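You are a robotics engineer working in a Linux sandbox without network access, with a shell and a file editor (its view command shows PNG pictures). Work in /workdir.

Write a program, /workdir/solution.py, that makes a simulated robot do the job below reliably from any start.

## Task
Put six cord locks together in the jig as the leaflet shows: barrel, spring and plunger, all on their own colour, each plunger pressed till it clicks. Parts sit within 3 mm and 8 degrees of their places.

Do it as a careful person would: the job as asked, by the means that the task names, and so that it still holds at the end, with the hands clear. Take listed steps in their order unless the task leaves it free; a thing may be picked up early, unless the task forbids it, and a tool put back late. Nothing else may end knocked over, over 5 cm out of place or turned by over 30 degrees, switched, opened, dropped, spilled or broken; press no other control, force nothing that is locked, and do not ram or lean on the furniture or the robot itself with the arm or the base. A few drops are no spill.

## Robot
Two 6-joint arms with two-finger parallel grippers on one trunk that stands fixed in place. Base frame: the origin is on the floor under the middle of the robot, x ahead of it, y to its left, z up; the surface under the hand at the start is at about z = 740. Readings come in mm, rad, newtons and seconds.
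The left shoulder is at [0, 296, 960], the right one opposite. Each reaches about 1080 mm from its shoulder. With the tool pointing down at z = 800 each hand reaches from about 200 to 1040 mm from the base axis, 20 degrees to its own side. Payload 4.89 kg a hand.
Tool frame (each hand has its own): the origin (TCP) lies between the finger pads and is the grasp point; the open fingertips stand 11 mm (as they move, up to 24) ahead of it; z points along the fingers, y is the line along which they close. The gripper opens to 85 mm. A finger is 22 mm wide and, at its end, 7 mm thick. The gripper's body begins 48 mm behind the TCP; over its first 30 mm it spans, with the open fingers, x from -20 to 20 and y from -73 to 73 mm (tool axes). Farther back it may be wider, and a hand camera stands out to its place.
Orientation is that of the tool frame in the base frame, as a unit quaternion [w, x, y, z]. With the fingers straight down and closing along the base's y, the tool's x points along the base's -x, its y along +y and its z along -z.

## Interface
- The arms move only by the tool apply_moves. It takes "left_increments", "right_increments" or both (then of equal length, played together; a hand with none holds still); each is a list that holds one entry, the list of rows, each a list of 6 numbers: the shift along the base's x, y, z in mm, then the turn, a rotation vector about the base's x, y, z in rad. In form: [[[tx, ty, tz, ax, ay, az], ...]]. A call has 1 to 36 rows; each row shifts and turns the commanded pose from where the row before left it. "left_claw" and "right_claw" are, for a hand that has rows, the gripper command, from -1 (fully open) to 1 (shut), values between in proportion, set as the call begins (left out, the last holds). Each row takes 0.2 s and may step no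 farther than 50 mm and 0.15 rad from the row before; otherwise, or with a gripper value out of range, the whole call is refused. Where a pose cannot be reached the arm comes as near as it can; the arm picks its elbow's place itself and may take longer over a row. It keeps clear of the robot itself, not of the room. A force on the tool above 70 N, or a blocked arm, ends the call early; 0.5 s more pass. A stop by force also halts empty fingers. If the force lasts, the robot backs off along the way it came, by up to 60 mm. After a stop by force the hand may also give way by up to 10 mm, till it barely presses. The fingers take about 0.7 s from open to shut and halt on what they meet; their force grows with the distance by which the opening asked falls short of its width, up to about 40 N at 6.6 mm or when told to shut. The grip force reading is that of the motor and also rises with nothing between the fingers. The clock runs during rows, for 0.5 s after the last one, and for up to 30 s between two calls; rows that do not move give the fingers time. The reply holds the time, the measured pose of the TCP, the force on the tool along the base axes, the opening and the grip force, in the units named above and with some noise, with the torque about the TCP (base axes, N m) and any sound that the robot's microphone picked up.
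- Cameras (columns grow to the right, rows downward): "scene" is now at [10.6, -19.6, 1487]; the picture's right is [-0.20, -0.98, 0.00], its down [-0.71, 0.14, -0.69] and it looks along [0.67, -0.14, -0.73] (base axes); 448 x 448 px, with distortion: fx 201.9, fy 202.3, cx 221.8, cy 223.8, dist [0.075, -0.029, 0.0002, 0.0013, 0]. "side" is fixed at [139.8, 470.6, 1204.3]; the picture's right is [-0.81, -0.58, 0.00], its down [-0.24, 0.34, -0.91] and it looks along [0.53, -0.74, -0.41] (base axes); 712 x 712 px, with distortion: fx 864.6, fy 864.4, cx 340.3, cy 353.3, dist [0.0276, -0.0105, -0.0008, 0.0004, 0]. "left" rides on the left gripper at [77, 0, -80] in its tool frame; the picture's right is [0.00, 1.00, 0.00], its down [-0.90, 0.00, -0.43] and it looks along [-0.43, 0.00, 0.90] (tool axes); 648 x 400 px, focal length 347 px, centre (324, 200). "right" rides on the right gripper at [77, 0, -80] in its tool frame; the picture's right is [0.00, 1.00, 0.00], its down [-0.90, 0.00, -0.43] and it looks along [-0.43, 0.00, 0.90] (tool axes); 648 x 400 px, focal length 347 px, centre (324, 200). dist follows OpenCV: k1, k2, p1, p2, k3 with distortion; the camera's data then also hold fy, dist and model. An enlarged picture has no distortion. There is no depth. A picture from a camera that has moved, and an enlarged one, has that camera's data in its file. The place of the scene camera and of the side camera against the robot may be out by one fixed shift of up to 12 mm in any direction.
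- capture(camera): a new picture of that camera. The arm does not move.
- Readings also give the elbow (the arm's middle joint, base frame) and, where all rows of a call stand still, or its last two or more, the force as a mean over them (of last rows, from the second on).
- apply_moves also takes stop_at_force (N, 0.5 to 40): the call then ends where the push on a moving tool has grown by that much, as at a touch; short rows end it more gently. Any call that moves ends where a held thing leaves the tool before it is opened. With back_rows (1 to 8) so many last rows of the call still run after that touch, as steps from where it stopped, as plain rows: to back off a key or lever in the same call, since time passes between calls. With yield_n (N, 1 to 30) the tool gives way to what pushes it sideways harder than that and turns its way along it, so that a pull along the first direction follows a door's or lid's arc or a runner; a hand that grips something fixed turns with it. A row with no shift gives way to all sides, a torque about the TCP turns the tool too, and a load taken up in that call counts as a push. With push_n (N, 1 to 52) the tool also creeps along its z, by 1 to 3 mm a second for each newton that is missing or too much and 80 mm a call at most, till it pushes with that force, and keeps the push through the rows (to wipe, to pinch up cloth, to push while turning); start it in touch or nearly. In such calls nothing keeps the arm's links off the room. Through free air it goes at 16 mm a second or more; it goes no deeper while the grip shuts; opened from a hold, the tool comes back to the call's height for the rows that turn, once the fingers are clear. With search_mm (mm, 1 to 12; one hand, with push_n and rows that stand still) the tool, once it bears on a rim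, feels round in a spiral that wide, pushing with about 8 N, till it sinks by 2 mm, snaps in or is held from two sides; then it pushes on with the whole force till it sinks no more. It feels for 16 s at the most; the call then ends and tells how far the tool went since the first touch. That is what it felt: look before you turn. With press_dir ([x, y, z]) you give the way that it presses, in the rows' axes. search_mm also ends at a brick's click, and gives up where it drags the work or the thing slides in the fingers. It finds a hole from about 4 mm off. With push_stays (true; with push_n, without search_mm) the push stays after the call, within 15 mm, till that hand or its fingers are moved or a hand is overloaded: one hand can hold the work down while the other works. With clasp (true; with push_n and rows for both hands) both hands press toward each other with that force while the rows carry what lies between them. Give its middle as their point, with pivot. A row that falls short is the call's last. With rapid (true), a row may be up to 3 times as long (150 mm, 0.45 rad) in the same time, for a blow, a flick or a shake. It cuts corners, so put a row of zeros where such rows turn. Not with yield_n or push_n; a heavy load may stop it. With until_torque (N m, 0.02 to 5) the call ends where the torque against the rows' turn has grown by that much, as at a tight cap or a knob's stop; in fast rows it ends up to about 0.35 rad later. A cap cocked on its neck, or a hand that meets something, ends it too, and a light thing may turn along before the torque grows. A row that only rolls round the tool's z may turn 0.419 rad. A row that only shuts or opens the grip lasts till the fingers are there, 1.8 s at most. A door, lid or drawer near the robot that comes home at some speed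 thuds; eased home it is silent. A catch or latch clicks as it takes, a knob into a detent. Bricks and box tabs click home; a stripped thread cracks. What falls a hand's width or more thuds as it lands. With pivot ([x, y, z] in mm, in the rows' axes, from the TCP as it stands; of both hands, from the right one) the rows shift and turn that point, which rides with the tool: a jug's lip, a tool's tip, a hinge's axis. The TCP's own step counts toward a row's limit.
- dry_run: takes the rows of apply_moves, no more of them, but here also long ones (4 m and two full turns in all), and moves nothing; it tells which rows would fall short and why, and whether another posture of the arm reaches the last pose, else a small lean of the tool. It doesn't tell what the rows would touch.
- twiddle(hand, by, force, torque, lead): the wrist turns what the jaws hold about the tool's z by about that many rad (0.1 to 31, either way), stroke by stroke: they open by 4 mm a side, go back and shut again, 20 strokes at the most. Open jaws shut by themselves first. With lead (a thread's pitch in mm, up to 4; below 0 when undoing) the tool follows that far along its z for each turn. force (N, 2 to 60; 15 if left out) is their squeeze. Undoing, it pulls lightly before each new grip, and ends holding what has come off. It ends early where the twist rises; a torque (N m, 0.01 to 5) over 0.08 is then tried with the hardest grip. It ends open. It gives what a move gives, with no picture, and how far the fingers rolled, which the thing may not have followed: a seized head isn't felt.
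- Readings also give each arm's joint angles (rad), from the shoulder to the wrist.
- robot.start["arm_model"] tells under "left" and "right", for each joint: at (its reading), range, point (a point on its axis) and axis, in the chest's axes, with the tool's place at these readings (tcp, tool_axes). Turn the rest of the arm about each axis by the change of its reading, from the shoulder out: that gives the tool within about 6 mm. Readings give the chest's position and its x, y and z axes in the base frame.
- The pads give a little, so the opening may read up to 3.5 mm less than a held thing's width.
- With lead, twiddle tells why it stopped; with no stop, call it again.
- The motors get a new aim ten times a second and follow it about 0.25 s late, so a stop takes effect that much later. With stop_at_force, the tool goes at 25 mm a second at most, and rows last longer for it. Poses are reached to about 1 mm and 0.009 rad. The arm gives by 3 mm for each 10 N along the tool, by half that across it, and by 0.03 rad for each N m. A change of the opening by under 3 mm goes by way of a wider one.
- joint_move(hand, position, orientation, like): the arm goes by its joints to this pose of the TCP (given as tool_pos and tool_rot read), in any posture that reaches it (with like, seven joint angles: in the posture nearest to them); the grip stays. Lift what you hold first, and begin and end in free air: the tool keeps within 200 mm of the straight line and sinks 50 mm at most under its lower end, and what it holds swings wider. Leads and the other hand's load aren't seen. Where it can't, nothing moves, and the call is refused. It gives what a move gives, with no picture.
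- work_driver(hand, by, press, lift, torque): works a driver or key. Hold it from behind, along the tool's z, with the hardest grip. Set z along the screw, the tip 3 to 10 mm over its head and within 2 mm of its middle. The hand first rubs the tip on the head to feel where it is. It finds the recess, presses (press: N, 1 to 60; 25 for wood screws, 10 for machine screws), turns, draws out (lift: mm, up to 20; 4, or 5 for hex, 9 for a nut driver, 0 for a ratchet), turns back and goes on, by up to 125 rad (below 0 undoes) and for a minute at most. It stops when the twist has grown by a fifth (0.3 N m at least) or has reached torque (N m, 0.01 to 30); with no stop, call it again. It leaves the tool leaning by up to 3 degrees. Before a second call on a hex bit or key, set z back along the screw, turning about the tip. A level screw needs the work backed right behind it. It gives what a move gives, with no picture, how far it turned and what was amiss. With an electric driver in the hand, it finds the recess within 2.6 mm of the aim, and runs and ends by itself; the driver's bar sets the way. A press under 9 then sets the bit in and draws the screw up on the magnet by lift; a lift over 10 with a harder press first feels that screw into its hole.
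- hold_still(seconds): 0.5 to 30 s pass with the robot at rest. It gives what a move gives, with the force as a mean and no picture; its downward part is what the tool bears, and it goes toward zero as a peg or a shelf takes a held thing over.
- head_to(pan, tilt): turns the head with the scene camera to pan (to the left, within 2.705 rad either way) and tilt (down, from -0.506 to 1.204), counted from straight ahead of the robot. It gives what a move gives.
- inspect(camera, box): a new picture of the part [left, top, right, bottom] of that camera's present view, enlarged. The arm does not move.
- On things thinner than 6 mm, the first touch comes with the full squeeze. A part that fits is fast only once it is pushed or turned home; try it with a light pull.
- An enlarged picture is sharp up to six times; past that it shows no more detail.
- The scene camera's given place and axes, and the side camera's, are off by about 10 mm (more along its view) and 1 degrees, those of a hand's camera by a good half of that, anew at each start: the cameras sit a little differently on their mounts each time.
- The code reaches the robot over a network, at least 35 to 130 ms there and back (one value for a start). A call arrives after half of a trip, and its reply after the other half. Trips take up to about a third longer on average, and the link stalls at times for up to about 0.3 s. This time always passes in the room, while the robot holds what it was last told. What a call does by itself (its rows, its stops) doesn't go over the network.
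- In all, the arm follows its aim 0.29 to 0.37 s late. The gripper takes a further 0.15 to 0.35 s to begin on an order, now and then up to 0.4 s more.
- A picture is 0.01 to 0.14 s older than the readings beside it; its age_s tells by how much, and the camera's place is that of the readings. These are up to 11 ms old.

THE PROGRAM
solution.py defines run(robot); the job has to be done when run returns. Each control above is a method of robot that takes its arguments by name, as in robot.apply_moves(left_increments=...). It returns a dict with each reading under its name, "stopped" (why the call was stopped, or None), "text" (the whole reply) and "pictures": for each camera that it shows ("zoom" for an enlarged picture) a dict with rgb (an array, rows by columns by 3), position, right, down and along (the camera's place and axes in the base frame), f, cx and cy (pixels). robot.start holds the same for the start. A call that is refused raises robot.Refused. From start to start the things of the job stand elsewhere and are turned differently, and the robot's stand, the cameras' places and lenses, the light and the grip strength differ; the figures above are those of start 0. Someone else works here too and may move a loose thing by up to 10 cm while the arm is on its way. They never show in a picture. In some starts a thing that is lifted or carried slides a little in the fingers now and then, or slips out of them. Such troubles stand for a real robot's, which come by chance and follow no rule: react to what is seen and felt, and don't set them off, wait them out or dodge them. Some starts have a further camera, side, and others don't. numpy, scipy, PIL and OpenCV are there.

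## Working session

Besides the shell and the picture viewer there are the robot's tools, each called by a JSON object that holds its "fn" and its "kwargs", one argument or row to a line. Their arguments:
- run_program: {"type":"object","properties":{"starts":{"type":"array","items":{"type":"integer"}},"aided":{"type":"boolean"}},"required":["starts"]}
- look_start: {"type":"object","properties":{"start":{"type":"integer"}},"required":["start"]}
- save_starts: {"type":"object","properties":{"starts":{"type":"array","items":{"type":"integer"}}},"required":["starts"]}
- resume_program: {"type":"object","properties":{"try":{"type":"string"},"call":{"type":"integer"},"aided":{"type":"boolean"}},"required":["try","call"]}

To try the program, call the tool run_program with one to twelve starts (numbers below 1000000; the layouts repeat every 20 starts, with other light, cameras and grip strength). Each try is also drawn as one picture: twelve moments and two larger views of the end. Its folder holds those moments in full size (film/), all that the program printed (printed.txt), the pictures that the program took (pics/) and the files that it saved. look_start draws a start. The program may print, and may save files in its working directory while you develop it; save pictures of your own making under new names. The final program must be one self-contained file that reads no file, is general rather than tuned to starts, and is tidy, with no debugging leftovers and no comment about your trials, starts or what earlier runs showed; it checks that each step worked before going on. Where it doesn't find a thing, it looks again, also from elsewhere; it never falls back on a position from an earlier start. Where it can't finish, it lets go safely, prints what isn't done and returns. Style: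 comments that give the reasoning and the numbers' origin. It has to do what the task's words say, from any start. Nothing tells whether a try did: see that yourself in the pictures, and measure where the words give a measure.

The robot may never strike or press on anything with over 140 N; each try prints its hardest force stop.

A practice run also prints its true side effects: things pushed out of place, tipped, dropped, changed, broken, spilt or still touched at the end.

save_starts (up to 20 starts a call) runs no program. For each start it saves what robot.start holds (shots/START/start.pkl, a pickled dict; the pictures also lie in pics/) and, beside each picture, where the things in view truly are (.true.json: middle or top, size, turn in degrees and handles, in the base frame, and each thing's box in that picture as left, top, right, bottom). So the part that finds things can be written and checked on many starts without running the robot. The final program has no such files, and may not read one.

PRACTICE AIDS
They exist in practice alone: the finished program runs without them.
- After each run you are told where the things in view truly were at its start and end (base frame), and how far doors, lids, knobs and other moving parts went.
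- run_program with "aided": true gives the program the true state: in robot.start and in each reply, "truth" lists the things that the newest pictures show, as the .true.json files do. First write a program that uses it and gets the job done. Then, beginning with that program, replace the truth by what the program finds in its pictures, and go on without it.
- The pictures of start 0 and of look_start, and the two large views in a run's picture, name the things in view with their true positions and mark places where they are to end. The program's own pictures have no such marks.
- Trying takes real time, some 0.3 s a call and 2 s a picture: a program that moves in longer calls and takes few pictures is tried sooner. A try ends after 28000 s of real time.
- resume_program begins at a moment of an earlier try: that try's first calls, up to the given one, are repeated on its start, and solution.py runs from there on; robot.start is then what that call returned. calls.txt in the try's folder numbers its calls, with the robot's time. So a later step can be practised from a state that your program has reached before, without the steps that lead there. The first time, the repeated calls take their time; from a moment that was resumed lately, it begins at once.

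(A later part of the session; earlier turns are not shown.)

```bash
cd /workdir; mkdir -p src
cat > tools/build.sh <<'E'
#!/bin/bash
cd /workdir
python3 - "$@" <<'P'
import sys,glob
parts=[open(f).read().strip('\n') for f in sorted(glob.glob('src/[0-9]*.py'))]
open('core.py','w').write('\n\n\n'.join(parts)+'\n')
parts+=[open(f).read().strip('\n') for f in sys.argv[1:]]
open('solution.py','w').write('\n\n\n'.join(parts)+'\n')
P
python3 -c "import solution"
E
chmod +x tools/build.sh
cat > src/10_base.py <<'E'
"""Put six cord locks together in the jig: all barrels, then all springs, then all plungers.

The right hand does the work and its camera does the looking. Lengths are in mm, angles in rad,
forces in N. A pose is a 4 x 4 matrix in the base frame. Sizes of the jig, the parts and the
gripper come from the robot's description or were measured in rectified close-up pictures.
"""
from dataclasses import dataclass
from itertools import product

import cv2
import numpy as np
from scipy.ndimage import map_coordinates
from scipy.optimize import least_squares
from scipy.spatial.transform import Rotation

DEG = np.pi / 180
UP = np.array([0.0, 0.0, 1.0])
NOMINAL_TABLE = 740.0  # from the robot's description; the calibration measures the true height

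# The jig's own frame lies on the table under its middle: x away from the robot, y along the labels.
JIG_HALF = (52.0, 78.0)
JIG_TOP = 16.0
POCKET_FLOOR = 6.0
POCKET_ROWS = (-26.0, 26.0)
POCKET_COLUMNS = (-52.0, 0.0, 52.0)
LABEL_HALF = (6.25, 21.1)


class Stuck(Exception):
    """The job cannot go on."""


# ---------------------------------------------------------------------------------------- geometry

def unit(vectors):
    return vectors / np.linalg.norm(vectors, axis=-1, keepdims=True)


def pose_of(position=(0, 0, 0), turn=(0, 0, 0)):
    """The pose at a position, turned by a rotation vector."""
    pose = np.eye(4)
    pose[:3, :3] = Rotation.from_rotvec(turn).as_matrix()
    pose[:3, 3] = position
    return pose


def flat_pose(x, y, z, yaw):
    return pose_of((x, y, z), yaw * UP)


def yaw_of(pose):
    return np.arctan2(pose[1, 0], pose[0, 0])


def to_world(pose, points):
    return np.asarray(points, float) @ pose[:3, :3].T + pose[:3, 3]


def to_local(pose, points):
    return (np.asarray(points, float) - pose[:3, 3]) @ pose[:3, :3]


def shifted(pose, shift):
    return pose_of(shift) @ pose


def step_between(start, end):
    """Shift and rotation vector, in the base's axes, that lead from one pose to the other."""
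    turn = Rotation.from_matrix(end[:3, :3] @ start[:3, :3].T).as_rotvec()
    return np.r_[end[:3, 3] - start[:3, 3], turn]


def tool_pose(position, yaw, lean=(0, 0)):
    """Fingers down, the camera on the side opposite to `yaw`, then leant about a level axis."""
    return pose_of(position, (*lean, 0)) @ flat_pose(0, 0, 0, yaw) @ np.diag([-1.0, 1, -1, 1])


def yaw_and_lean(pose):
    """The inverse of tool_pose."""
    axis = np.cross(-UP, pose[:3, 2])
    lean = axis / np.sinc(np.arccos(np.clip(-pose[2, 2], -1, 1)) / np.pi)
    upright = pose_of(turn=-lean) @ pose
    return np.arctan2(-upright[1, 0], -upright[0, 0]), lean[:2]


def wrapped(angle, period=2 * np.pi):
    return (angle + period / 2) % period - period / 2


def rectangle_edges(half, spacing, corner):
    """Points along a level rectangle, leaving out its corners, and their outward normals."""
    points, normals = [], []
    for axis, side in product((0, 1), (-1, 1)):
        reach = half[1 - axis] - corner
        for along in np.linspace(-reach, reach, int(2 * reach / spacing) + 2):
            point, normal = np.zeros(3), np.zeros(3)
            point[axis], point[1 - axis], normal[axis] = side * half[axis], along, side
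            points.append(point)
            normals.append(normal)
    return np.array(points), np.array(normals)
E
cat > src/20_hand.py <<'E'
# ------------------------------------------------------------------------------ cameras and the arm

# The hand camera's nominal place in the tool frame: (77, 0, -80), pitched 25.5 degrees inward.
CAMERA = pose_of((77, 0, -80), (0, -25.5 * DEG, 0)) @ flat_pose(0, 0, 0, 90 * DEG)
FOCAL, FRAME = 347.1, np.array([648, 400])
OPEN = 85.0


def tip_depth(opening):
    """How far the fingertips stand ahead of the TCP; measured by touching a table with them."""
    return float(np.interp(opening, (0, 20, 30, 43, 61, 85), (24.2, 24.2, 23.6, 22, 18.8, 11)))


def finger_boxes(opening):
    """Pads, fingers and knuckles as (low corner, high corner) in the tool frame, on the +y side."""
    y, z = opening / 2, tip_depth(opening)
    return [((-11, y, z - 38), (11, y + 7, z)),
            ((-11, y + 7, z - 38), (11, y + 14, z - 5)),
            ((-14, y, z - 52), (14, y + 22, z - 36)),
            ((-20, 0, -78), (20, 52 + opening / 4, z - 52))]


class Picture:
    """A picture without distortion and the pose of its camera."""

    def __init__(self, shot):
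        self.rgb = shot["rgb"]
        self.focal = shot["f"]
        self.centre = np.array([shot["cx"], shot["cy"]]) - 0.5  # counted from the first pixel's middle
        left, _, right = np.linalg.svd(np.column_stack([shot[k] for k in ("right", "down", "along")]))
        self.nominal = pose_of(shot["position"])
        self.nominal[:3, :3] = left @ right
        self.pose = self.nominal
        self.hidden = np.zeros(self.rgb.shape[:2], bool)

    @property
    def eye(self):
        return self.pose[:3, 3]

    def remount(self, error):
        """Allow for the camera sitting off its nominal place by a shift and a rotation vector."""
        self.pose = self.nominal @ pose_of(error[:3], error[3:])

    def pixels(self, points):
        local = to_local(self.pose, points)
        return local[..., :2] / np.maximum(local[..., 2:], 1) * self.focal + self.centre

    def on_level(self, pixels, z):
        """Where the rays through these pixels meet the level plane at height z."""
        flat = (np.asarray(pixels, float) - self.centre) / self.focal
        rays = flat @ self.pose[:3, :2].T + self.pose[:3, 2]
        return self.eye + rays * (z - self.eye[2]) / rays[..., 2:]

    def scale(self, point):
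        """Pixels for each mm at a point."""
        return self.focal / to_local(self.pose, point)[2]

    def sample(self, image, points):
        """An image of this picture's size, read at a 2-D array of points; NaN where it is unseen."""
        where = self.pixels(points).astype(np.float32)
        known = image.astype(np.float32)
        known[self.hidden] = np.nan
        return cv2.remap(known, where, None, cv2.INTER_LINEAR, borderValue=(np.nan,) * 3)

    def hide_fingers(self, tool, opening):
        mask = np.zeros(self.hidden.shape, np.uint8)
        for (low, high), side in product(finger_boxes(opening), (-1, 1)):
            corners = np.array(list(product(*zip(low, high)))) * (1, side, 1)
            outline = cv2.convexHull(self.pixels(to_world(tool, corners)).round().astype(np.int32))
            cv2.fillConvexPoly(mask, outline, 1)
        size = 2 * int(1 + 0.7 * self.scale(tool[:3, 3])) + 1  # 0.7 mm for play in the linkage
        self.hidden = cv2.dilate(mask, np.ones((size, size), np.uint8)) > 0


class Linkage:
    """Where the right arm's joints lie for a pose of the tool, in the posture that it starts in."""

    def __init__(self, start):
        model = start["arm_model"]["right"]
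        base, _, _, elbow, wrist, knuckle, flange = np.array(model["point"]) + start["chest position"]
        across, outward, along = model["axis"][1], -np.array(model["axis"][5]), model["tool_axes"][2]
        tcp = np.add(model["tcp"], start["chest position"])
        self.base = base
        self.upper_arm = np.linalg.norm(np.cross(elbow - base, across))
        self.forearm = np.linalg.norm(wrist - elbow)
        self.wrist_offset = np.linalg.norm(knuckle - wrist)
        self.tool_offset = (knuckle - base) @ across
        self.wrist_length = abs((flange - knuckle) @ outward)
        self.tool_length = (tcp - knuckle) @ along
        self.roll_limit = model["range"][6][1] - 0.1

    def solve(self, tool):
        """The last joint's angle and the links as (end, end, radius); None if out of reach."""
        along = tool[:3, 2]
        hub = tool[:3, 3] - self.tool_length * along
        x, y, _ = hub - self.base
        if np.hypot(x, y) < self.tool_offset + 90:
            return None
        pan = np.arctan2(y, x) - np.arcsin(self.tool_offset / np.hypot(x, y))
        across = np.array([-np.sin(pan), np.cos(pan), 0])
        outward = unit(np.cross(along, across))
        knuckle = hub - self.wrist_length * outward
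        wrist = knuckle - self.wrist_offset * across
        shoulder = self.base + ((wrist - self.base) @ across) * across
        span = np.linalg.norm(wrist - shoulder)
        # Nearly stretched or folded, the arm moves badly: keep 12 mm and about 10 degrees away.
        if not 190 < span < self.upper_arm + self.forearm - 12:
            return None
        line = (wrist - shoulder) / span
        reach = (span ** 2 + self.upper_arm ** 2 - self.forearm ** 2) / (2 * span)
        elbow = shoulder + reach * line + np.sqrt(self.upper_arm ** 2 - reach ** 2) * np.cross(line, across)
        roll = np.arctan2(-tool[:3, 0] @ np.cross(outward, along), -tool[:3, 0] @ outward)
        # The housings are those of a UR5e: 40 mm in radius, 55 at the elbow, 20 mm past each joint.
        links = [(elbow + 20 * across, elbow + 140 * across, 58), (elbow, wrist, 42),
                 (wrist - 20 * across, knuckle, 42), (knuckle - 20 * outward, hub, 42),
                 (hub - 20 * along, tool[:3, 3] - 118 * along, 43)]
        return (roll, links) if abs(roll) < self.roll_limit else None

    def path(self, start, end):
        """Poses from start to end, one for each row; the hand never rolls through its end stop."""
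        (yaw0, lean0), (yaw1, lean1) = yaw_and_lean(start), yaw_and_lean(end)
        turn = wrapped(yaw1 - yaw0)
        ends = self.solve(start), self.solve(end)
        if None not in ends:
            roll = ends[1][0] - ends[0][0]
            turn = roll + wrapped(turn - roll)
        shift = end[:3, 3] - start[:3, 3]
        # 35 mm and 0.13 rad for each row keep within the controller's 50 mm and 0.15 rad.
        rows = max(np.linalg.norm(shift) / 35, (abs(turn) + np.linalg.norm(lean1 - lean0)) / 0.13)
        return [tool_pose(start[:3, 3] + t * shift, yaw0 + t * turn, lean0 + t * (lean1 - lean0))
                for t in np.linspace(0, 1, int(rows) + 2)[1:]]


class Hand:
    """The right hand. Each move starts from the measured pose, which takes out the joints' play."""

    def __init__(self, robot):
        self.robot = robot
        self.reply = robot.start
        self.linkage = Linkage(robot.start)
        self.mount_error = np.zeros(6)
        self.heard = ""

    @property
    def pose(self):
        w, x, y, z = self.reply["right_tool_rot"]
        return pose_of(self.reply["right_tool_pos"], Rotation.from_quat([x, y, z, w]).as_rotvec())

    @property
    def opening(self):
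        return self.reply["right_width"]

    @property
    def force(self):
        return np.array(self.reply["right_force"])

    def send(self, rows, **options):
        """Play rows, 36 to a call. Tells whether they all ran without a stop."""
        rows = np.array(rows, float).tolist()
        for first in range(0, len(rows), 36):
            self.reply = self.robot.apply_moves(right_increments=[rows[first:first + 36]], **options)
            self.heard += str(self.reply.get("heard", ""))
            if self.reply["stopped"]:
                return False
        return True

    def follow(self, *legs, rest=0, **options):
        """Go along paths, with a still row between them so that no corner is cut."""
        rows, last = [], self.pose
        for leg in legs:
            rows += [step_between(a, b) for a, b in zip([last] + leg, leg)] + [np.zeros(6)]
            last = leg[-1]
        return self.send(rows[:-1] + [np.zeros(6)] * rest, **options)

    def move(self, goal, **options):
        return self.follow(self.linkage.path(self.pose, goal), **options)

    def settle(self, goal, tolerance=0.4):
        """Trim the pose. The joints stick and then overshoot, so only part of the error is asked."""
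        for _ in range(4):
            error = step_between(self.pose, goal)
            if np.linalg.norm(error[:3] * (1, 1, 0.6)) < tolerance:
                break
            self.send([np.clip(0.7 * error, -np.r_[[20] * 3, [0.08] * 3], np.r_[[20] * 3, [0.08] * 3])])

    def feel(self, shift, force, step):
        """Creep by a shift, `step` mm to a row. Tells whether a push of `force` stopped it."""
        count = int(np.linalg.norm(shift) / step) + 1
        return not self.send([np.r_[shift, 0, 0, 0] / count] * count, stop_at_force=force)

    def set_opening(self, width):
        """The command is linear in the opening: 1 is shut, 0 is 42 mm, -1 is fully open."""
        self.send([np.zeros(6)], right_claw=float(np.clip(1 - width / 41.8, -1, 1)))

    def picture(self, point=None, span=None):
        """A picture from the hand at rest; with a point, enlarged to `span` mm high round it."""
        if point is None:
            shot = self.robot.capture(camera="right")["pictures"]["right"]
        else:
            local = to_local(self.pose @ CAMERA @ pose_of(*np.split(self.mount_error, 2)), point)
            half = FRAME / 2 * np.clip(span * FOCAL / local[2] / FRAME[1], 1 / 6, 1)
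            middle = np.clip(FRAME / 2 + FOCAL * local[:2] / local[2], half, FRAME - half)
            box = np.r_[middle - half, middle + half].round().astype(int).tolist()
            shot = self.robot.inspect(camera="right", box=box)["pictures"]["zoom"]
        picture = Picture(shot)
        # The picture's axes are finer than the tool's quaternion, but its position strays by about
        # 1 mm from the tool's readings, by which the hand is steered; so that is taken from them.
        tool = picture.nominal @ np.linalg.inv(CAMERA)
        tool[:3, 3] = self.pose[:3, 3]
        picture.nominal = tool @ CAMERA
        picture.tool, picture.opening = tool, self.opening
        picture.remount(self.mount_error)
        picture.hide_fingers(tool, self.opening)
        return picture


def viewing_pose(point, distance, yaw, tilt, row=150):
    """The tool pose that shows a point in a row of the picture. Tilt swings the camera to plumb."""
    tool = tool_pose((0, 0, 0), yaw, tilt * np.array([-np.sin(yaw), np.cos(yaw)]))
    seen = to_world(tool @ CAMERA, distance * unit(np.array([0, row - FRAME[1] / 2, FOCAL])))
    return shifted(tool, point - seen)
E
cat > src/30_jig.py <<'E'
# ------------------------------------------------------------------- the jig and the camera's mount

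def level_grid(frame, x_range, y_range, z, cell):
    """Base-frame points of a level grid in a frame; the rows run along its x."""
    x, y = np.meshgrid(np.arange(*x_range, cell), np.arange(*y_range, cell), indexing="ij")
    return to_world(frame, np.stack([x, y, np.full_like(x, z)], -1))


def match_pattern(picture, image, pattern, frame, reach, yaws, cell):
    """Slide and turn a level pattern over an image, near a frame. Gives (correlation, its pose).

    `pattern(x, y)` gives the expected values within 100 mm of its middle, NaN where none is.
    """
    span = (-reach - 100, reach + 100 + cell / 2)
    seen = picture.sample(image, level_grid(frame, span, span, 0, cell))
    known = np.isfinite(seen).astype(np.float32)
    seen = np.nan_to_num(seen)
    near = level_grid(np.eye(4), (-100, 100 + cell / 2), (-100, 100 + cell / 2), 0, cell)
    best = (0.0, frame)
    for yaw in yaws:
        expected = pattern(*to_local(flat_pose(0, 0, 0, yaw), near)[..., :2].transpose(2, 0, 1))
        used = np.isfinite(expected).astype(np.float32)
        expected = np.nan_to_num(expected).astype(np.float32)
        n, a, b, aa, bb, ab = (cv2.matchTemplate(u, v, cv2.TM_CCORR).astype(float) for u, v in (
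            (known, used), (seen, used), (known, expected),
            (seen ** 2, used), (known, expected ** 2), (seen, expected)))
        spread = np.sqrt(np.maximum((n * aa - a * a) * (n * bb - b * b), 0)) + 1e-3 * n * n + 1
        score = np.where(n > 0.6 * used.sum(), (n * ab - a * b) / spread * np.sqrt(abs(n) / used.sum()), 0)
        row, column = np.unravel_index(score.argmax(), score.shape)
        if score[row, column] > best[0]:
            best = (score[row, column], frame @ flat_pose(row * cell - reach, column * cell - reach, 0, yaw))
    return best


def jig_pattern(x, y):
    """The jig's top in the darkest colour channel: a pale plate, dark pockets and labels, wood."""
    column = y - 52 * np.clip(np.round(y / 52), -1, 1)
    pocket = np.hypot(abs(x) - POCKET_ROWS[1], np.maximum(abs(column) - 4, 0)) < 11
    label = (abs(x) < LABEL_HALF[0]) & (abs(column) < LABEL_HALF[1])
    plate = (abs(x) < JIG_HALF[0]) & (abs(y) < JIG_HALF[1])
    around = (abs(x) < JIG_HALF[0] + 14) & (abs(y) < JIG_HALF[1] + 6)
    return np.where(around, plate & ~pocket & ~label, np.nan)


def match_jig(picture, jig, reach, yaws, cell):
    """Look for the jig near a guess of its pose. Gives (correlation, pose)."""
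    score, top = match_pattern(picture, picture.rgb.min(2), jig_pattern, shifted(jig, JIG_TOP * UP),
                               reach, yaws, cell)
    return score, shifted(top, -JIG_TOP * UP)


def find_edges(picture, image, pixels, normals, reach):
    """Where an image falls most steeply along each normal, within `reach` pixels, and by how much."""
    steps = np.arange(-np.ceil(reach) - 2, np.ceil(reach) + 2.1, 0.5)
    line = (pixels[:, None] + steps[:, None] * normals[:, None])[..., ::-1].transpose(2, 0, 1)
    known = np.where(picture.hidden, np.nan, image.astype(np.float32))
    profile = map_coordinates(known, line, order=1, cval=np.nan)
    fall = profile[:, :-6] - profile[:, 6:]  # over 3 pixels, the width of a blurred edge
    peak = np.nan_to_num(fall, nan=-np.inf).argmax(1).clip(2, fall.shape[1] - 3)
    before, at, after = (fall[np.arange(len(fall)), peak + k] for k in (-2, 0, 2))
    offset = steps[peak + 3] + np.clip((after - before) / (2 * np.maximum(2 * at - before - after, 1e-6)), -1, 1)
    found = np.isfinite(offset) & (at >= np.maximum(before, after))
    return pixels + np.nan_to_num(offset)[:, None] * normals, np.where(found, at, 0)


def jig_edges(picture, jig, reach):
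    """The labels' edges and the plate's skyline in a picture: (jig points, pixels, normals)."""
    rim, outward = rectangle_edges(JIG_HALF, 5, 3)
    skyline = np.sum((to_local(jig, picture.eye) - rim) * outward, 1) < -15  # no side face shows there
    label, normals = rectangle_edges(LABEL_HALF, 2, 3)
    points = np.vstack([rim[skyline]] + [label + (0, y, 0) for y in POCKET_COLUMNS]) + JIG_TOP * UP
    darker = np.vstack([outward[skyline]] + [-normals] * 3)
    pixels = picture.pixels(to_world(jig, points))
    tangent = picture.pixels(to_world(jig, points + np.cross(UP, darker))) - pixels
    normals = unit(tangent[:, ::-1] * (1, -1))
    normals *= np.sign(np.sum(normals * (picture.pixels(to_world(jig, points + darker)) - pixels), 1))[:, None]
    found, fall = find_edges(picture, picture.rgb.min(2), pixels, normals, reach * picture.scale(jig[:3, 3]))
    clear = fall > 0.4 * np.percentile(fall, 80)
    return points[clear], found[clear], normals[clear]


def solve_mount(pictures, jig):
    """The camera's mount error and the jig's pose from several views. Also the misfit, in pixels.

    A mount error turns with the hand while the jig stays, so views at several yaws and tilts
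    tell the two apart.
    """
    sightings = []
    for picture in pictures:
        score, seen = match_jig(picture, jig, 16, np.arange(-3, 3.1) * DEG, 1.0)
        if score > 0.5:
            sightings.append((picture, jig_edges(picture, seen, 2.0)))
    if len(sightings) < 4:
        return np.zeros(6), jig, np.inf

    def misfit(values):
        errors = [values[:6] / (6, 6, 6, DEG, DEG, DEG)]  # the mount is off by about 6 mm, 1 degree
        for view, (points, found, normals) in sightings:
            view.remount(values[:6])
            errors.append(np.sum((view.pixels(to_world(flat_pose(*values[6:]), points)) - found) * normals, 1))
        return np.concatenate(errors)

    values = np.r_[np.zeros(6), jig[:3, 3], yaw_of(jig)]
    for softness in (2.0, 0.4):
        fit = least_squares(misfit, values, x_scale="jac", loss="cauchy", f_scale=softness)
        values = fit.x
        misfit(values)
        sightings = [(view, jig_edges(view, flat_pose(*values[6:]), 1.0)) for view, _ in sightings]
    return values[:6], flat_pose(*values[6:]), np.median(abs(fit.fun))
E
tools/build.sh; cat > tmp/t1.py <<'E'
import sys,pickle,time; sys.path.insert(0,'/workdir')
from core import *
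np.set_printoptions(precision=3,suppress=True,linewidth=200)
print(CAMERA)
L=pickle.load(open('runs/004_start0/right_log.pkl','rb'))
def mk(p):
    P=Picture(p); tool=P.nominal@np.linalg.inv(CAMERA); tool[:3,3]=p['tool'][0]; P.nominal=tool@CAMERA; P.pose=P.nominal; P.hide_fingers(tool,85); return P
for idx in (range(16),[0,2,4,5,10,11],[1,2,3,5,10],[0,4,5,10,11,14]):
    t=time.time(); Ps=[mk(L[i]) for i in idx]
    m,j,r=solve_mount(Ps,flat_pose(741,-228,740,0.01)); print(m[:3],m[3:]/DEG,j[:3,3],yaw_of(j)/DEG,r,time.time()-t, 'pt', to_world(CAMERA@pose_of(m[:3],m[3:]),[0,40,130]))
st=pickle.load(open('shots/0/start.pkl','rb')); K=Linkage(st); print(vars(K))
print(K.solve(tool_pose([560.3,-520.4,763.7],90*DEG)))
for s in range(20):
    st=pickle.load(open(f'shots/{s}/start.pkl','rb')); p=st['pictures']['scene']
    t=time.time(); sc,j=match_jig(Picture(p),flat_pose(600,-200,740,0),400,np.arange(-20,21,5)*DEG,4.); print(s,round(sc,2),j[:2,3],yaw_of(j)/DEG,time.time()-t)
E
python3 tmp/t1.py
```

```text
[[  0.     -0.903  -0.431  77.   ]
 [  1.      0.      0.      0.   ]
 [  0.     -0.431   0.903 -80.   ]
 [  0.      0.      0.      1.   ]]
[-1.901  5.087  1.484] [-0.268  0.504  0.386] [ 745.035 -229.962  740.115] 0.2616439936612988 0.1747059275701604 3.7748162746429443 pt [-20.768  -1.029  18.829]
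[-1.807  4.767  1.78 ] [-0.316  0.401  0.646] [ 745.049 -230.012  739.781] -0.010914476993009558 0.13303498616743806 1.5094835758209229 pt [-20.691  -1.353  19.158]
[-1.528  5.     1.659] [-0.308  0.326  0.651] [ 745.078 -230.01   740.02 ] -0.04820540006218402 0.1338960128942979 1.1915349960327148 pt [-20.834  -1.247  18.963]
[ -1.629 -18.584  33.106] [-2.283  0.301  0.927] [ 745.039 -234.077  699.876] -0.14195807929850432 0.12696244579684265 1.4834299087524414 pt [-16.464  -1.639  54.25 ]
{'base': array([  60.1, -420. ,  960. ]), 'upper_arm': np.float64(425.06165019728286), 'forearm': np.float64(391.99593110133173), 'wrist_offset': np.float64(127.0235411252576), 'tool_offset': np.float64(133.98137), 'wrist_length': np.float64(99.99481999999999), 'tool_length': np.float64(241.99704), 'roll_limit': 2.95433}
(np.float64(2.0346178598217532), [(array([ 241.081, -480.387, 1340.793]), array([ 294.765, -373.065, 1340.793]), 58), (array([ 232.133, -498.274, 1340.793]), array([ 414.043, -589.269, 1005.697]), 42), (array([ 405.096, -607.156, 1005.697]), array([ 470.87 , -475.665, 1005.697]), 42), (array([ 452.983, -466.718, 1005.697]), array([ 560.3  , -520.4  , 1005.697]), 42), (array([ 560.3  , -520.4  , 1025.697]), array([ 560.3, -520.4,  881.7]), 43)])
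0 0.77 [ 748. -240.] 0.0 0.07670927047729492
1 0.67 [ 728. -228.] 0.0 0.07705020904541016
2 0.79 [ 688. -248.] 0.0 0.07594180107116699
3 0.75 [ 628. -184.] 0.0 0.0861048698425293
4 0.79 [ 620. -172.] 0.0 0.07372927665710449
5 0.72 [ 680. -168.] 0.0 0.09509038925170898
6 0.68 [ 744. -276.] 0.0 0.08580875396728516
7 0.77 [ 592. -216.] 0.0 0.07674288749694824
8 0.81 [ 632. -184.] 0.0 0.07976174354553223
9 0.69 [ 756. -176.] 0.0 0.07910346984863281
10 0.7 [ 748. -212.] 0.0 0.07399201393127441
11 0.75 [ 436. -212.] 0.0 0.1200265884399414
12 0.73 [ 748. -288.] 0.0 0.10040092468261719
13 0.77 [ 668. -172.] 0.0 0.07104134559631348
14 0.67 [ 648. -288.] 0.0 0.08037400245666504
15 0.77 [ 720. -152.] 0.0 0.07308673858642578
16 0.74 [ 704. -176.] 0.0 0.07491612434387207
17 0.78 [ 696. -264.] 0.0 0.07135868072509766
18 0.76 [ 648. -280.] 0.0 0.08031940460205078
19 0.75 [ 748. -288.] 0.0 0.08518791198730469
```

```bash
cd /workdir; ls; cat src/10_base.py src/20_hand.py
```

```text
core.py
pics
runs
shots
solution.py
src
start0
tmp
tools
"""Put six cord locks together in the jig: all barrels, then all springs, then all plungers.

The right hand does the work and its camera does the looking. Lengths are in mm, angles in rad,
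forces in N. A pose is a 4 x 4 matrix in the base frame. Sizes of the jig, the parts and the
gripper come from the robot's description or were measured in rectified close-up pictures.
"""
from dataclasses import dataclass
from itertools import product

import cv2
import numpy as np
from scipy.ndimage import map_coordinates
from scipy.optimize import least_squares
from scipy.spatial.transform import Rotation

DEG = np.pi / 180
UP = np.array([0.0, 0.0, 1.0])
NOMINAL_TABLE = 740.0  # from the robot's description; the calibration measures the true height

# The jig's own frame lies on the table under its middle: x away from the robot, y along the labels.
JIG_HALF = (52.0, 78.0)
JIG_TOP = 16.0
POCKET_FLOOR = 6.0
POCKET_ROWS = (-26.0, 26.0)
POCKET_COLUMNS = (-52.0, 0.0, 52.0)
LABEL_HALF = (6.25, 21.1)


class Stuck(Exception):
    """The job cannot go on."""


# ---------------------------------------------------------------------------------------- geometry

def unit(vectors):
    return vectors / np.linalg.norm(vectors, axis=-1, keepdims=True)


def pose_of(position=(0, 0, 0), turn=(0, 0, 0)):
    """The pose at a position, turned by a rotation vector."""
    pose = np.eye(4)
    pose[:3, :3] = Rotation.from_rotvec(turn).as_matrix()
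    pose[:3, 3] = position
    return pose


def flat_pose(x, y, z, yaw):
    return pose_of((x, y, z), yaw * UP)


def yaw_of(pose):
    return np.arctan2(pose[1, 0], pose[0, 0])


def to_world(pose, points):
    return np.asarray(points, float) @ pose[:3, :3].T + pose[:3, 3]


def to_local(pose, points):
    return (np.asarray(points, float) - pose[:3, 3]) @ pose[:3, :3]


def shifted(pose, shift):
    return pose_of(shift) @ pose


def step_between(start, end):
    """Shift and rotation vector, in the base's axes, that lead from one pose to the other."""
    turn = Rotation.from_matrix(end[:3, :3] @ start[:3, :3].T).as_rotvec()
    return np.r_[end[:3, 3] - start[:3, 3], turn]


def tool_pose(position, yaw, lean=(0, 0)):
    """Fingers down, the camera on the side opposite to `yaw`, then leant about a level axis."""
    return pose_of(position, (*lean, 0)) @ flat_pose(0, 0, 0, yaw) @ np.diag([-1.0, 1, -1, 1])


def yaw_and_lean(pose):
    """The inverse of tool_pose."""
    axis = np.cross(-UP, pose[:3, 2])
    lean = axis / np.sinc(np.arccos(np.clip(-pose[2, 2], -1, 1)) / np.pi)
    upright = pose_of(turn=-lean) @ pose
    return np.arctan2(-upright[1, 0], -upright[0, 0]), lean[:2]


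def wrapped(angle, period=2 * np.pi):
    return (angle + period / 2) % period - period / 2


def rectangle_edges(half, spacing, corner):
    """Points along a level rectangle, leaving out its corners, and their outward normals."""
    points, normals = [], []
    for axis, side in product((0, 1), (-1, 1)):
        reach = half[1 - axis] - corner
        for along in np.linspace(-reach, reach, int(2 * reach / spacing) + 2):
            point, normal = np.zeros(3), np.zeros(3)
            point[axis], point[1 - axis], normal[axis] = side * half[axis], along, side
            points.append(point)
            normals.append(normal)
    return np.array(points), np.array(normals)
# ------------------------------------------------------------------------------ cameras and the arm

# The hand camera's nominal place in the tool frame: (77, 0, -80), pitched 25.5 degrees inward.
CAMERA = pose_of((77, 0, -80), (0, -25.5 * DEG, 0)) @ flat_pose(0, 0, 0, 90 * DEG)
FOCAL, FRAME = 347.1, np.array([648, 400])
OPEN = 85.0


def tip_depth(opening):
    """How far the fingertips stand ahead of the TCP; measured by touching a table with them."""
    return float(np.interp(opening, (0, 20, 30, 43, 61, 85), (24.2, 24.2, 23.6, 22, 18.8, 11)))


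def finger_boxes(opening):
    """Pads, fingers and knuckles as (low corner, high corner) in the tool frame, on the +y side."""
    y, z = opening / 2, tip_depth(opening)
    return [((-11, y, z - 38), (11, y + 7, z)),
            ((-11, y + 7, z - 38), (11, y + 14, z - 5)),
            ((-14, y, z - 52), (14, y + 22, z - 36)),
            ((-20, 0, -78), (20, 52 + opening / 4, z - 52))]


class Picture:
    """A picture without distortion and the pose of its camera."""

    def __init__(self, shot):
        self.rgb = shot["rgb"]
        self.focal = shot["f"]
        self.centre = np.array([shot["cx"], shot["cy"]]) - 0.5  # counted from the first pixel's middle
        left, _, right = np.linalg.svd(np.column_stack([shot[k] for k in ("right", "down", "along")]))
        self.nominal = pose_of(shot["position"])
        self.nominal[:3, :3] = left @ right
        self.pose = self.nominal
        self.hidden = np.zeros(self.rgb.shape[:2], bool)

    @property
    def eye(self):
        return self.pose[:3, 3]

    def remount(self, error):
        """Allow for the camera sitting off its nominal place by a shift and a rotation vector."""
        self.pose = self.nominal @ pose_of(error[:3], error[3:])

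    def pixels(self, points):
        local = to_local(self.pose, points)
        return local[..., :2] / np.maximum(local[..., 2:], 1) * self.focal + self.centre

    def on_level(self, pixels, z):
        """Where the rays through these pixels meet the level plane at height z."""
        flat = (np.asarray(pixels, float) - self.centre) / self.focal
        rays = flat @ self.pose[:3, :2].T + self.pose[:3, 2]
        return self.eye + rays * (z - self.eye[2]) / rays[..., 2:]

    def scale(self, point):
        """Pixels for each mm at a point."""
        return self.focal / to_local(self.pose, point)[2]

    def sample(self, image, points):
        """An image of this picture's size, read at a 2-D array of points; NaN where it is unseen."""
        where = self.pixels(points).astype(np.float32)
        known = image.astype(np.float32)
        known[self.hidden] = np.nan
        return cv2.remap(known, where, None, cv2.INTER_LINEAR, borderValue=(np.nan,) * 3)

    def hide_fingers(self, tool, opening):
        mask = np.zeros(self.hidden.shape, np.uint8)
        for (low, high), side in product(finger_boxes(opening), (-1, 1)):
            corners = np.array(list(product(*zip(low, high)))) * (1, side, 1)
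            outline = cv2.convexHull(self.pixels(to_world(tool, corners)).round().astype(np.int32))
            cv2.fillConvexPoly(mask, outline, 1)
        size = 2 * int(1 + 0.7 * self.scale(tool[:3, 3])) + 1  # 0.7 mm for play in the linkage
        self.hidden = cv2.dilate(mask, np.ones((size, size), np.uint8)) > 0


class Linkage:
    """Where the right arm's joints lie for a pose of the tool, in the posture that it starts in."""

    def __init__(self, start):
        model = start["arm_model"]["right"]
        base, _, _, elbow, wrist, knuckle, flange = np.array(model["point"]) + start["chest position"]
        across, outward, along = model["axis"][1], -np.array(model["axis"][5]), model["tool_axes"][2]
        tcp = np.add(model["tcp"], start["chest position"])
        self.base = base
        self.upper_arm = np.linalg.norm(np.cross(elbow - base, across))
        self.forearm = np.linalg.norm(wrist - elbow)
        self.wrist_offset = np.linalg.norm(knuckle - wrist)
        self.tool_offset = (knuckle - base) @ across
        self.wrist_length = abs((flange - knuckle) @ outward)
        self.tool_length = (tcp - knuckle) @ along
        self.roll_limit = model["range"][6][1] - 0.1

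    def solve(self, tool):
        """The last joint's angle and the links as (end, end, radius); None if out of reach."""
        along = tool[:3, 2]
        hub = tool[:3, 3] - self.tool_length * along
        x, y, _ = hub - self.base
        if np.hypot(x, y) < self.tool_offset + 90:
            return None
        pan = np.arctan2(y, x) - np.arcsin(self.tool_offset / np.hypot(x, y))
        across = np.array([-np.sin(pan), np.cos(pan), 0])
        outward = unit(np.cross(along, across))
        knuckle = hub - self.wrist_length * outward
        wrist = knuckle - self.wrist_offset * across
        shoulder = self.base + ((wrist - self.base) @ across) * across
        span = np.linalg.norm(wrist - shoulder)
        # Nearly stretched or folded, the arm moves badly: keep 12 mm and about 10 degrees away.
        if not 190 < span < self.upper_arm + self.forearm - 12:
            return None
        line = (wrist - shoulder) / span
        reach = (span ** 2 + self.upper_arm ** 2 - self.forearm ** 2) / (2 * span)
        elbow = shoulder + reach * line + np.sqrt(self.upper_arm ** 2 - reach ** 2) * np.cross(line, across)
        roll = np.arctan2(-tool[:3, 0] @ np.cross(outward, along), -tool[:3, 0] @ outward)
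        # The housings are those of a UR5e: 40 mm in radius, 55 at the elbow, 20 mm past each joint.
        links = [(elbow + 20 * across, elbow + 140 * across, 58), (elbow, wrist, 42),
                 (wrist - 20 * across, knuckle, 42), (knuckle - 20 * outward, hub, 42),
                 (hub - 20 * along, tool[:3, 3] - 118 * along, 43)]
        return (roll, links) if abs(roll) < self.roll_limit else None

    def path(self, start, end):
        """Poses from start to end, one for each row; the hand never rolls through its end stop."""
        (yaw0, lean0), (yaw1, lean1) = yaw_and_lean(start), yaw_and_lean(end)
        turn = wrapped(yaw1 - yaw0)
        ends = self.solve(start), self.solve(end)
        if None not in ends:
            roll = ends[1][0] - ends[0][0]
            turn = roll + wrapped(turn - roll)
        shift = end[:3, 3] - start[:3, 3]
        # 35 mm and 0.13 rad for each row keep within the controller's 50 mm and 0.15 rad.
        rows = max(np.linalg.norm(shift) / 35, (abs(turn) + np.linalg.norm(lean1 - lean0)) / 0.13)
        return [tool_pose(start[:3, 3] + t * shift, yaw0 + t * turn, lean0 + t * (lean1 - lean0))
                for t in np.linspace(0, 1, int(rows) + 2)[1:]]


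class Hand:
    """The right hand. Each move starts from the measured pose, which takes out the joints' play."""

    def __init__(self, robot):
        self.robot = robot
        self.reply = robot.start
        self.linkage = Linkage(robot.start)
        self.mount_error = np.zeros(6)
        self.heard = ""

    @property
    def pose(self):
        w, x, y, z = self.reply["right_tool_rot"]
        return pose_of(self.reply["right_tool_pos"], Rotation.from_quat([x, y, z, w]).as_rotvec())

    @property
    def opening(self):
        return self.reply["right_width"]

    @property
    def force(self):
        return np.array(self.reply["right_force"])

    def send(self, rows, **options):
        """Play rows, 36 to a call. Tells whether they all ran without a stop."""
        rows = np.array(rows, float).tolist()
        for first in range(0, len(rows), 36):
            self.reply = self.robot.apply_moves(right_increments=[rows[first:first + 36]], **options)
            self.heard += str(self.reply.get("heard", ""))
            if self.reply["stopped"]:
                return False
        return True

    def follow(self, *legs, rest=0, **options):
        """Go along paths, with a still row between them so that no corner is cut."""
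        rows, last = [], self.pose
        for leg in legs:
            rows += [step_between(a, b) for a, b in zip([last] + leg, leg)] + [np.zeros(6)]
            last = leg[-1]
        return self.send(rows[:-1] + [np.zeros(6)] * rest, **options)

    def move(self, goal, **options):
        return self.follow(self.linkage.path(self.pose, goal), **options)

    def settle(self, goal, tolerance=0.4):
        """Trim the pose. The joints stick and then overshoot, so only part of the error is asked."""
        for _ in range(4):
            error = step_between(self.pose, goal)
            if np.linalg.norm(error[:3] * (1, 1, 0.6)) < tolerance:
                break
            self.send([np.clip(0.7 * error, -np.r_[[20] * 3, [0.08] * 3], np.r_[[20] * 3, [0.08] * 3])])

    def feel(self, shift, force, step):
        """Creep by a shift, `step` mm to a row. Tells whether a push of `force` stopped it."""
        count = int(np.linalg.norm(shift) / step) + 1
        return not self.send([np.r_[shift, 0, 0, 0] / count] * count, stop_at_force=force)

    def set_opening(self, width):
        """The command is linear in the opening: 1 is shut, 0 is 42 mm, -1 is fully open."""
        self.send([np.zeros(6)], right_claw=float(np.clip(1 - width / 41.8, -1, 1)))

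    def picture(self, point=None, span=None):
        """A picture from the hand at rest; with a point, enlarged to `span` mm high round it."""
        if point is None:
            shot = self.robot.capture(camera="right")["pictures"]["right"]
        else:
            local = to_local(self.pose @ CAMERA @ pose_of(*np.split(self.mount_error, 2)), point)
            half = FRAME / 2 * np.clip(span * FOCAL / local[2] / FRAME[1], 1 / 6, 1)
            middle = np.clip(FRAME / 2 + FOCAL * local[:2] / local[2], half, FRAME - half)
            box = np.r_[middle - half, middle + half].round().astype(int).tolist()
            shot = self.robot.inspect(camera="right", box=box)["pictures"]["zoom"]
        picture = Picture(shot)
        # The picture's axes are finer than the tool's quaternion, but its position strays by about
        # 1 mm from the tool's readings, by which the hand is steered; so that is taken from them.
        tool = picture.nominal @ np.linalg.inv(CAMERA)
        tool[:3, 3] = self.pose[:3, 3]
        picture.nominal = tool @ CAMERA
        picture.tool, picture.opening = tool, self.opening
        picture.remount(self.mount_error)
        picture.hide_fingers(tool, self.opening)
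        return picture


def viewing_pose(point, distance, yaw, tilt, row=150):
    """The tool pose that shows a point in a row of the picture. Tilt swings the camera to plumb."""
    tool = tool_pose((0, 0, 0), yaw, tilt * np.array([-np.sin(yaw), np.cos(yaw)]))
    seen = to_world(tool @ CAMERA, distance * unit(np.array([0, row - FRAME[1] / 2, FOCAL])))
    return shifted(tool, point - seen)
```

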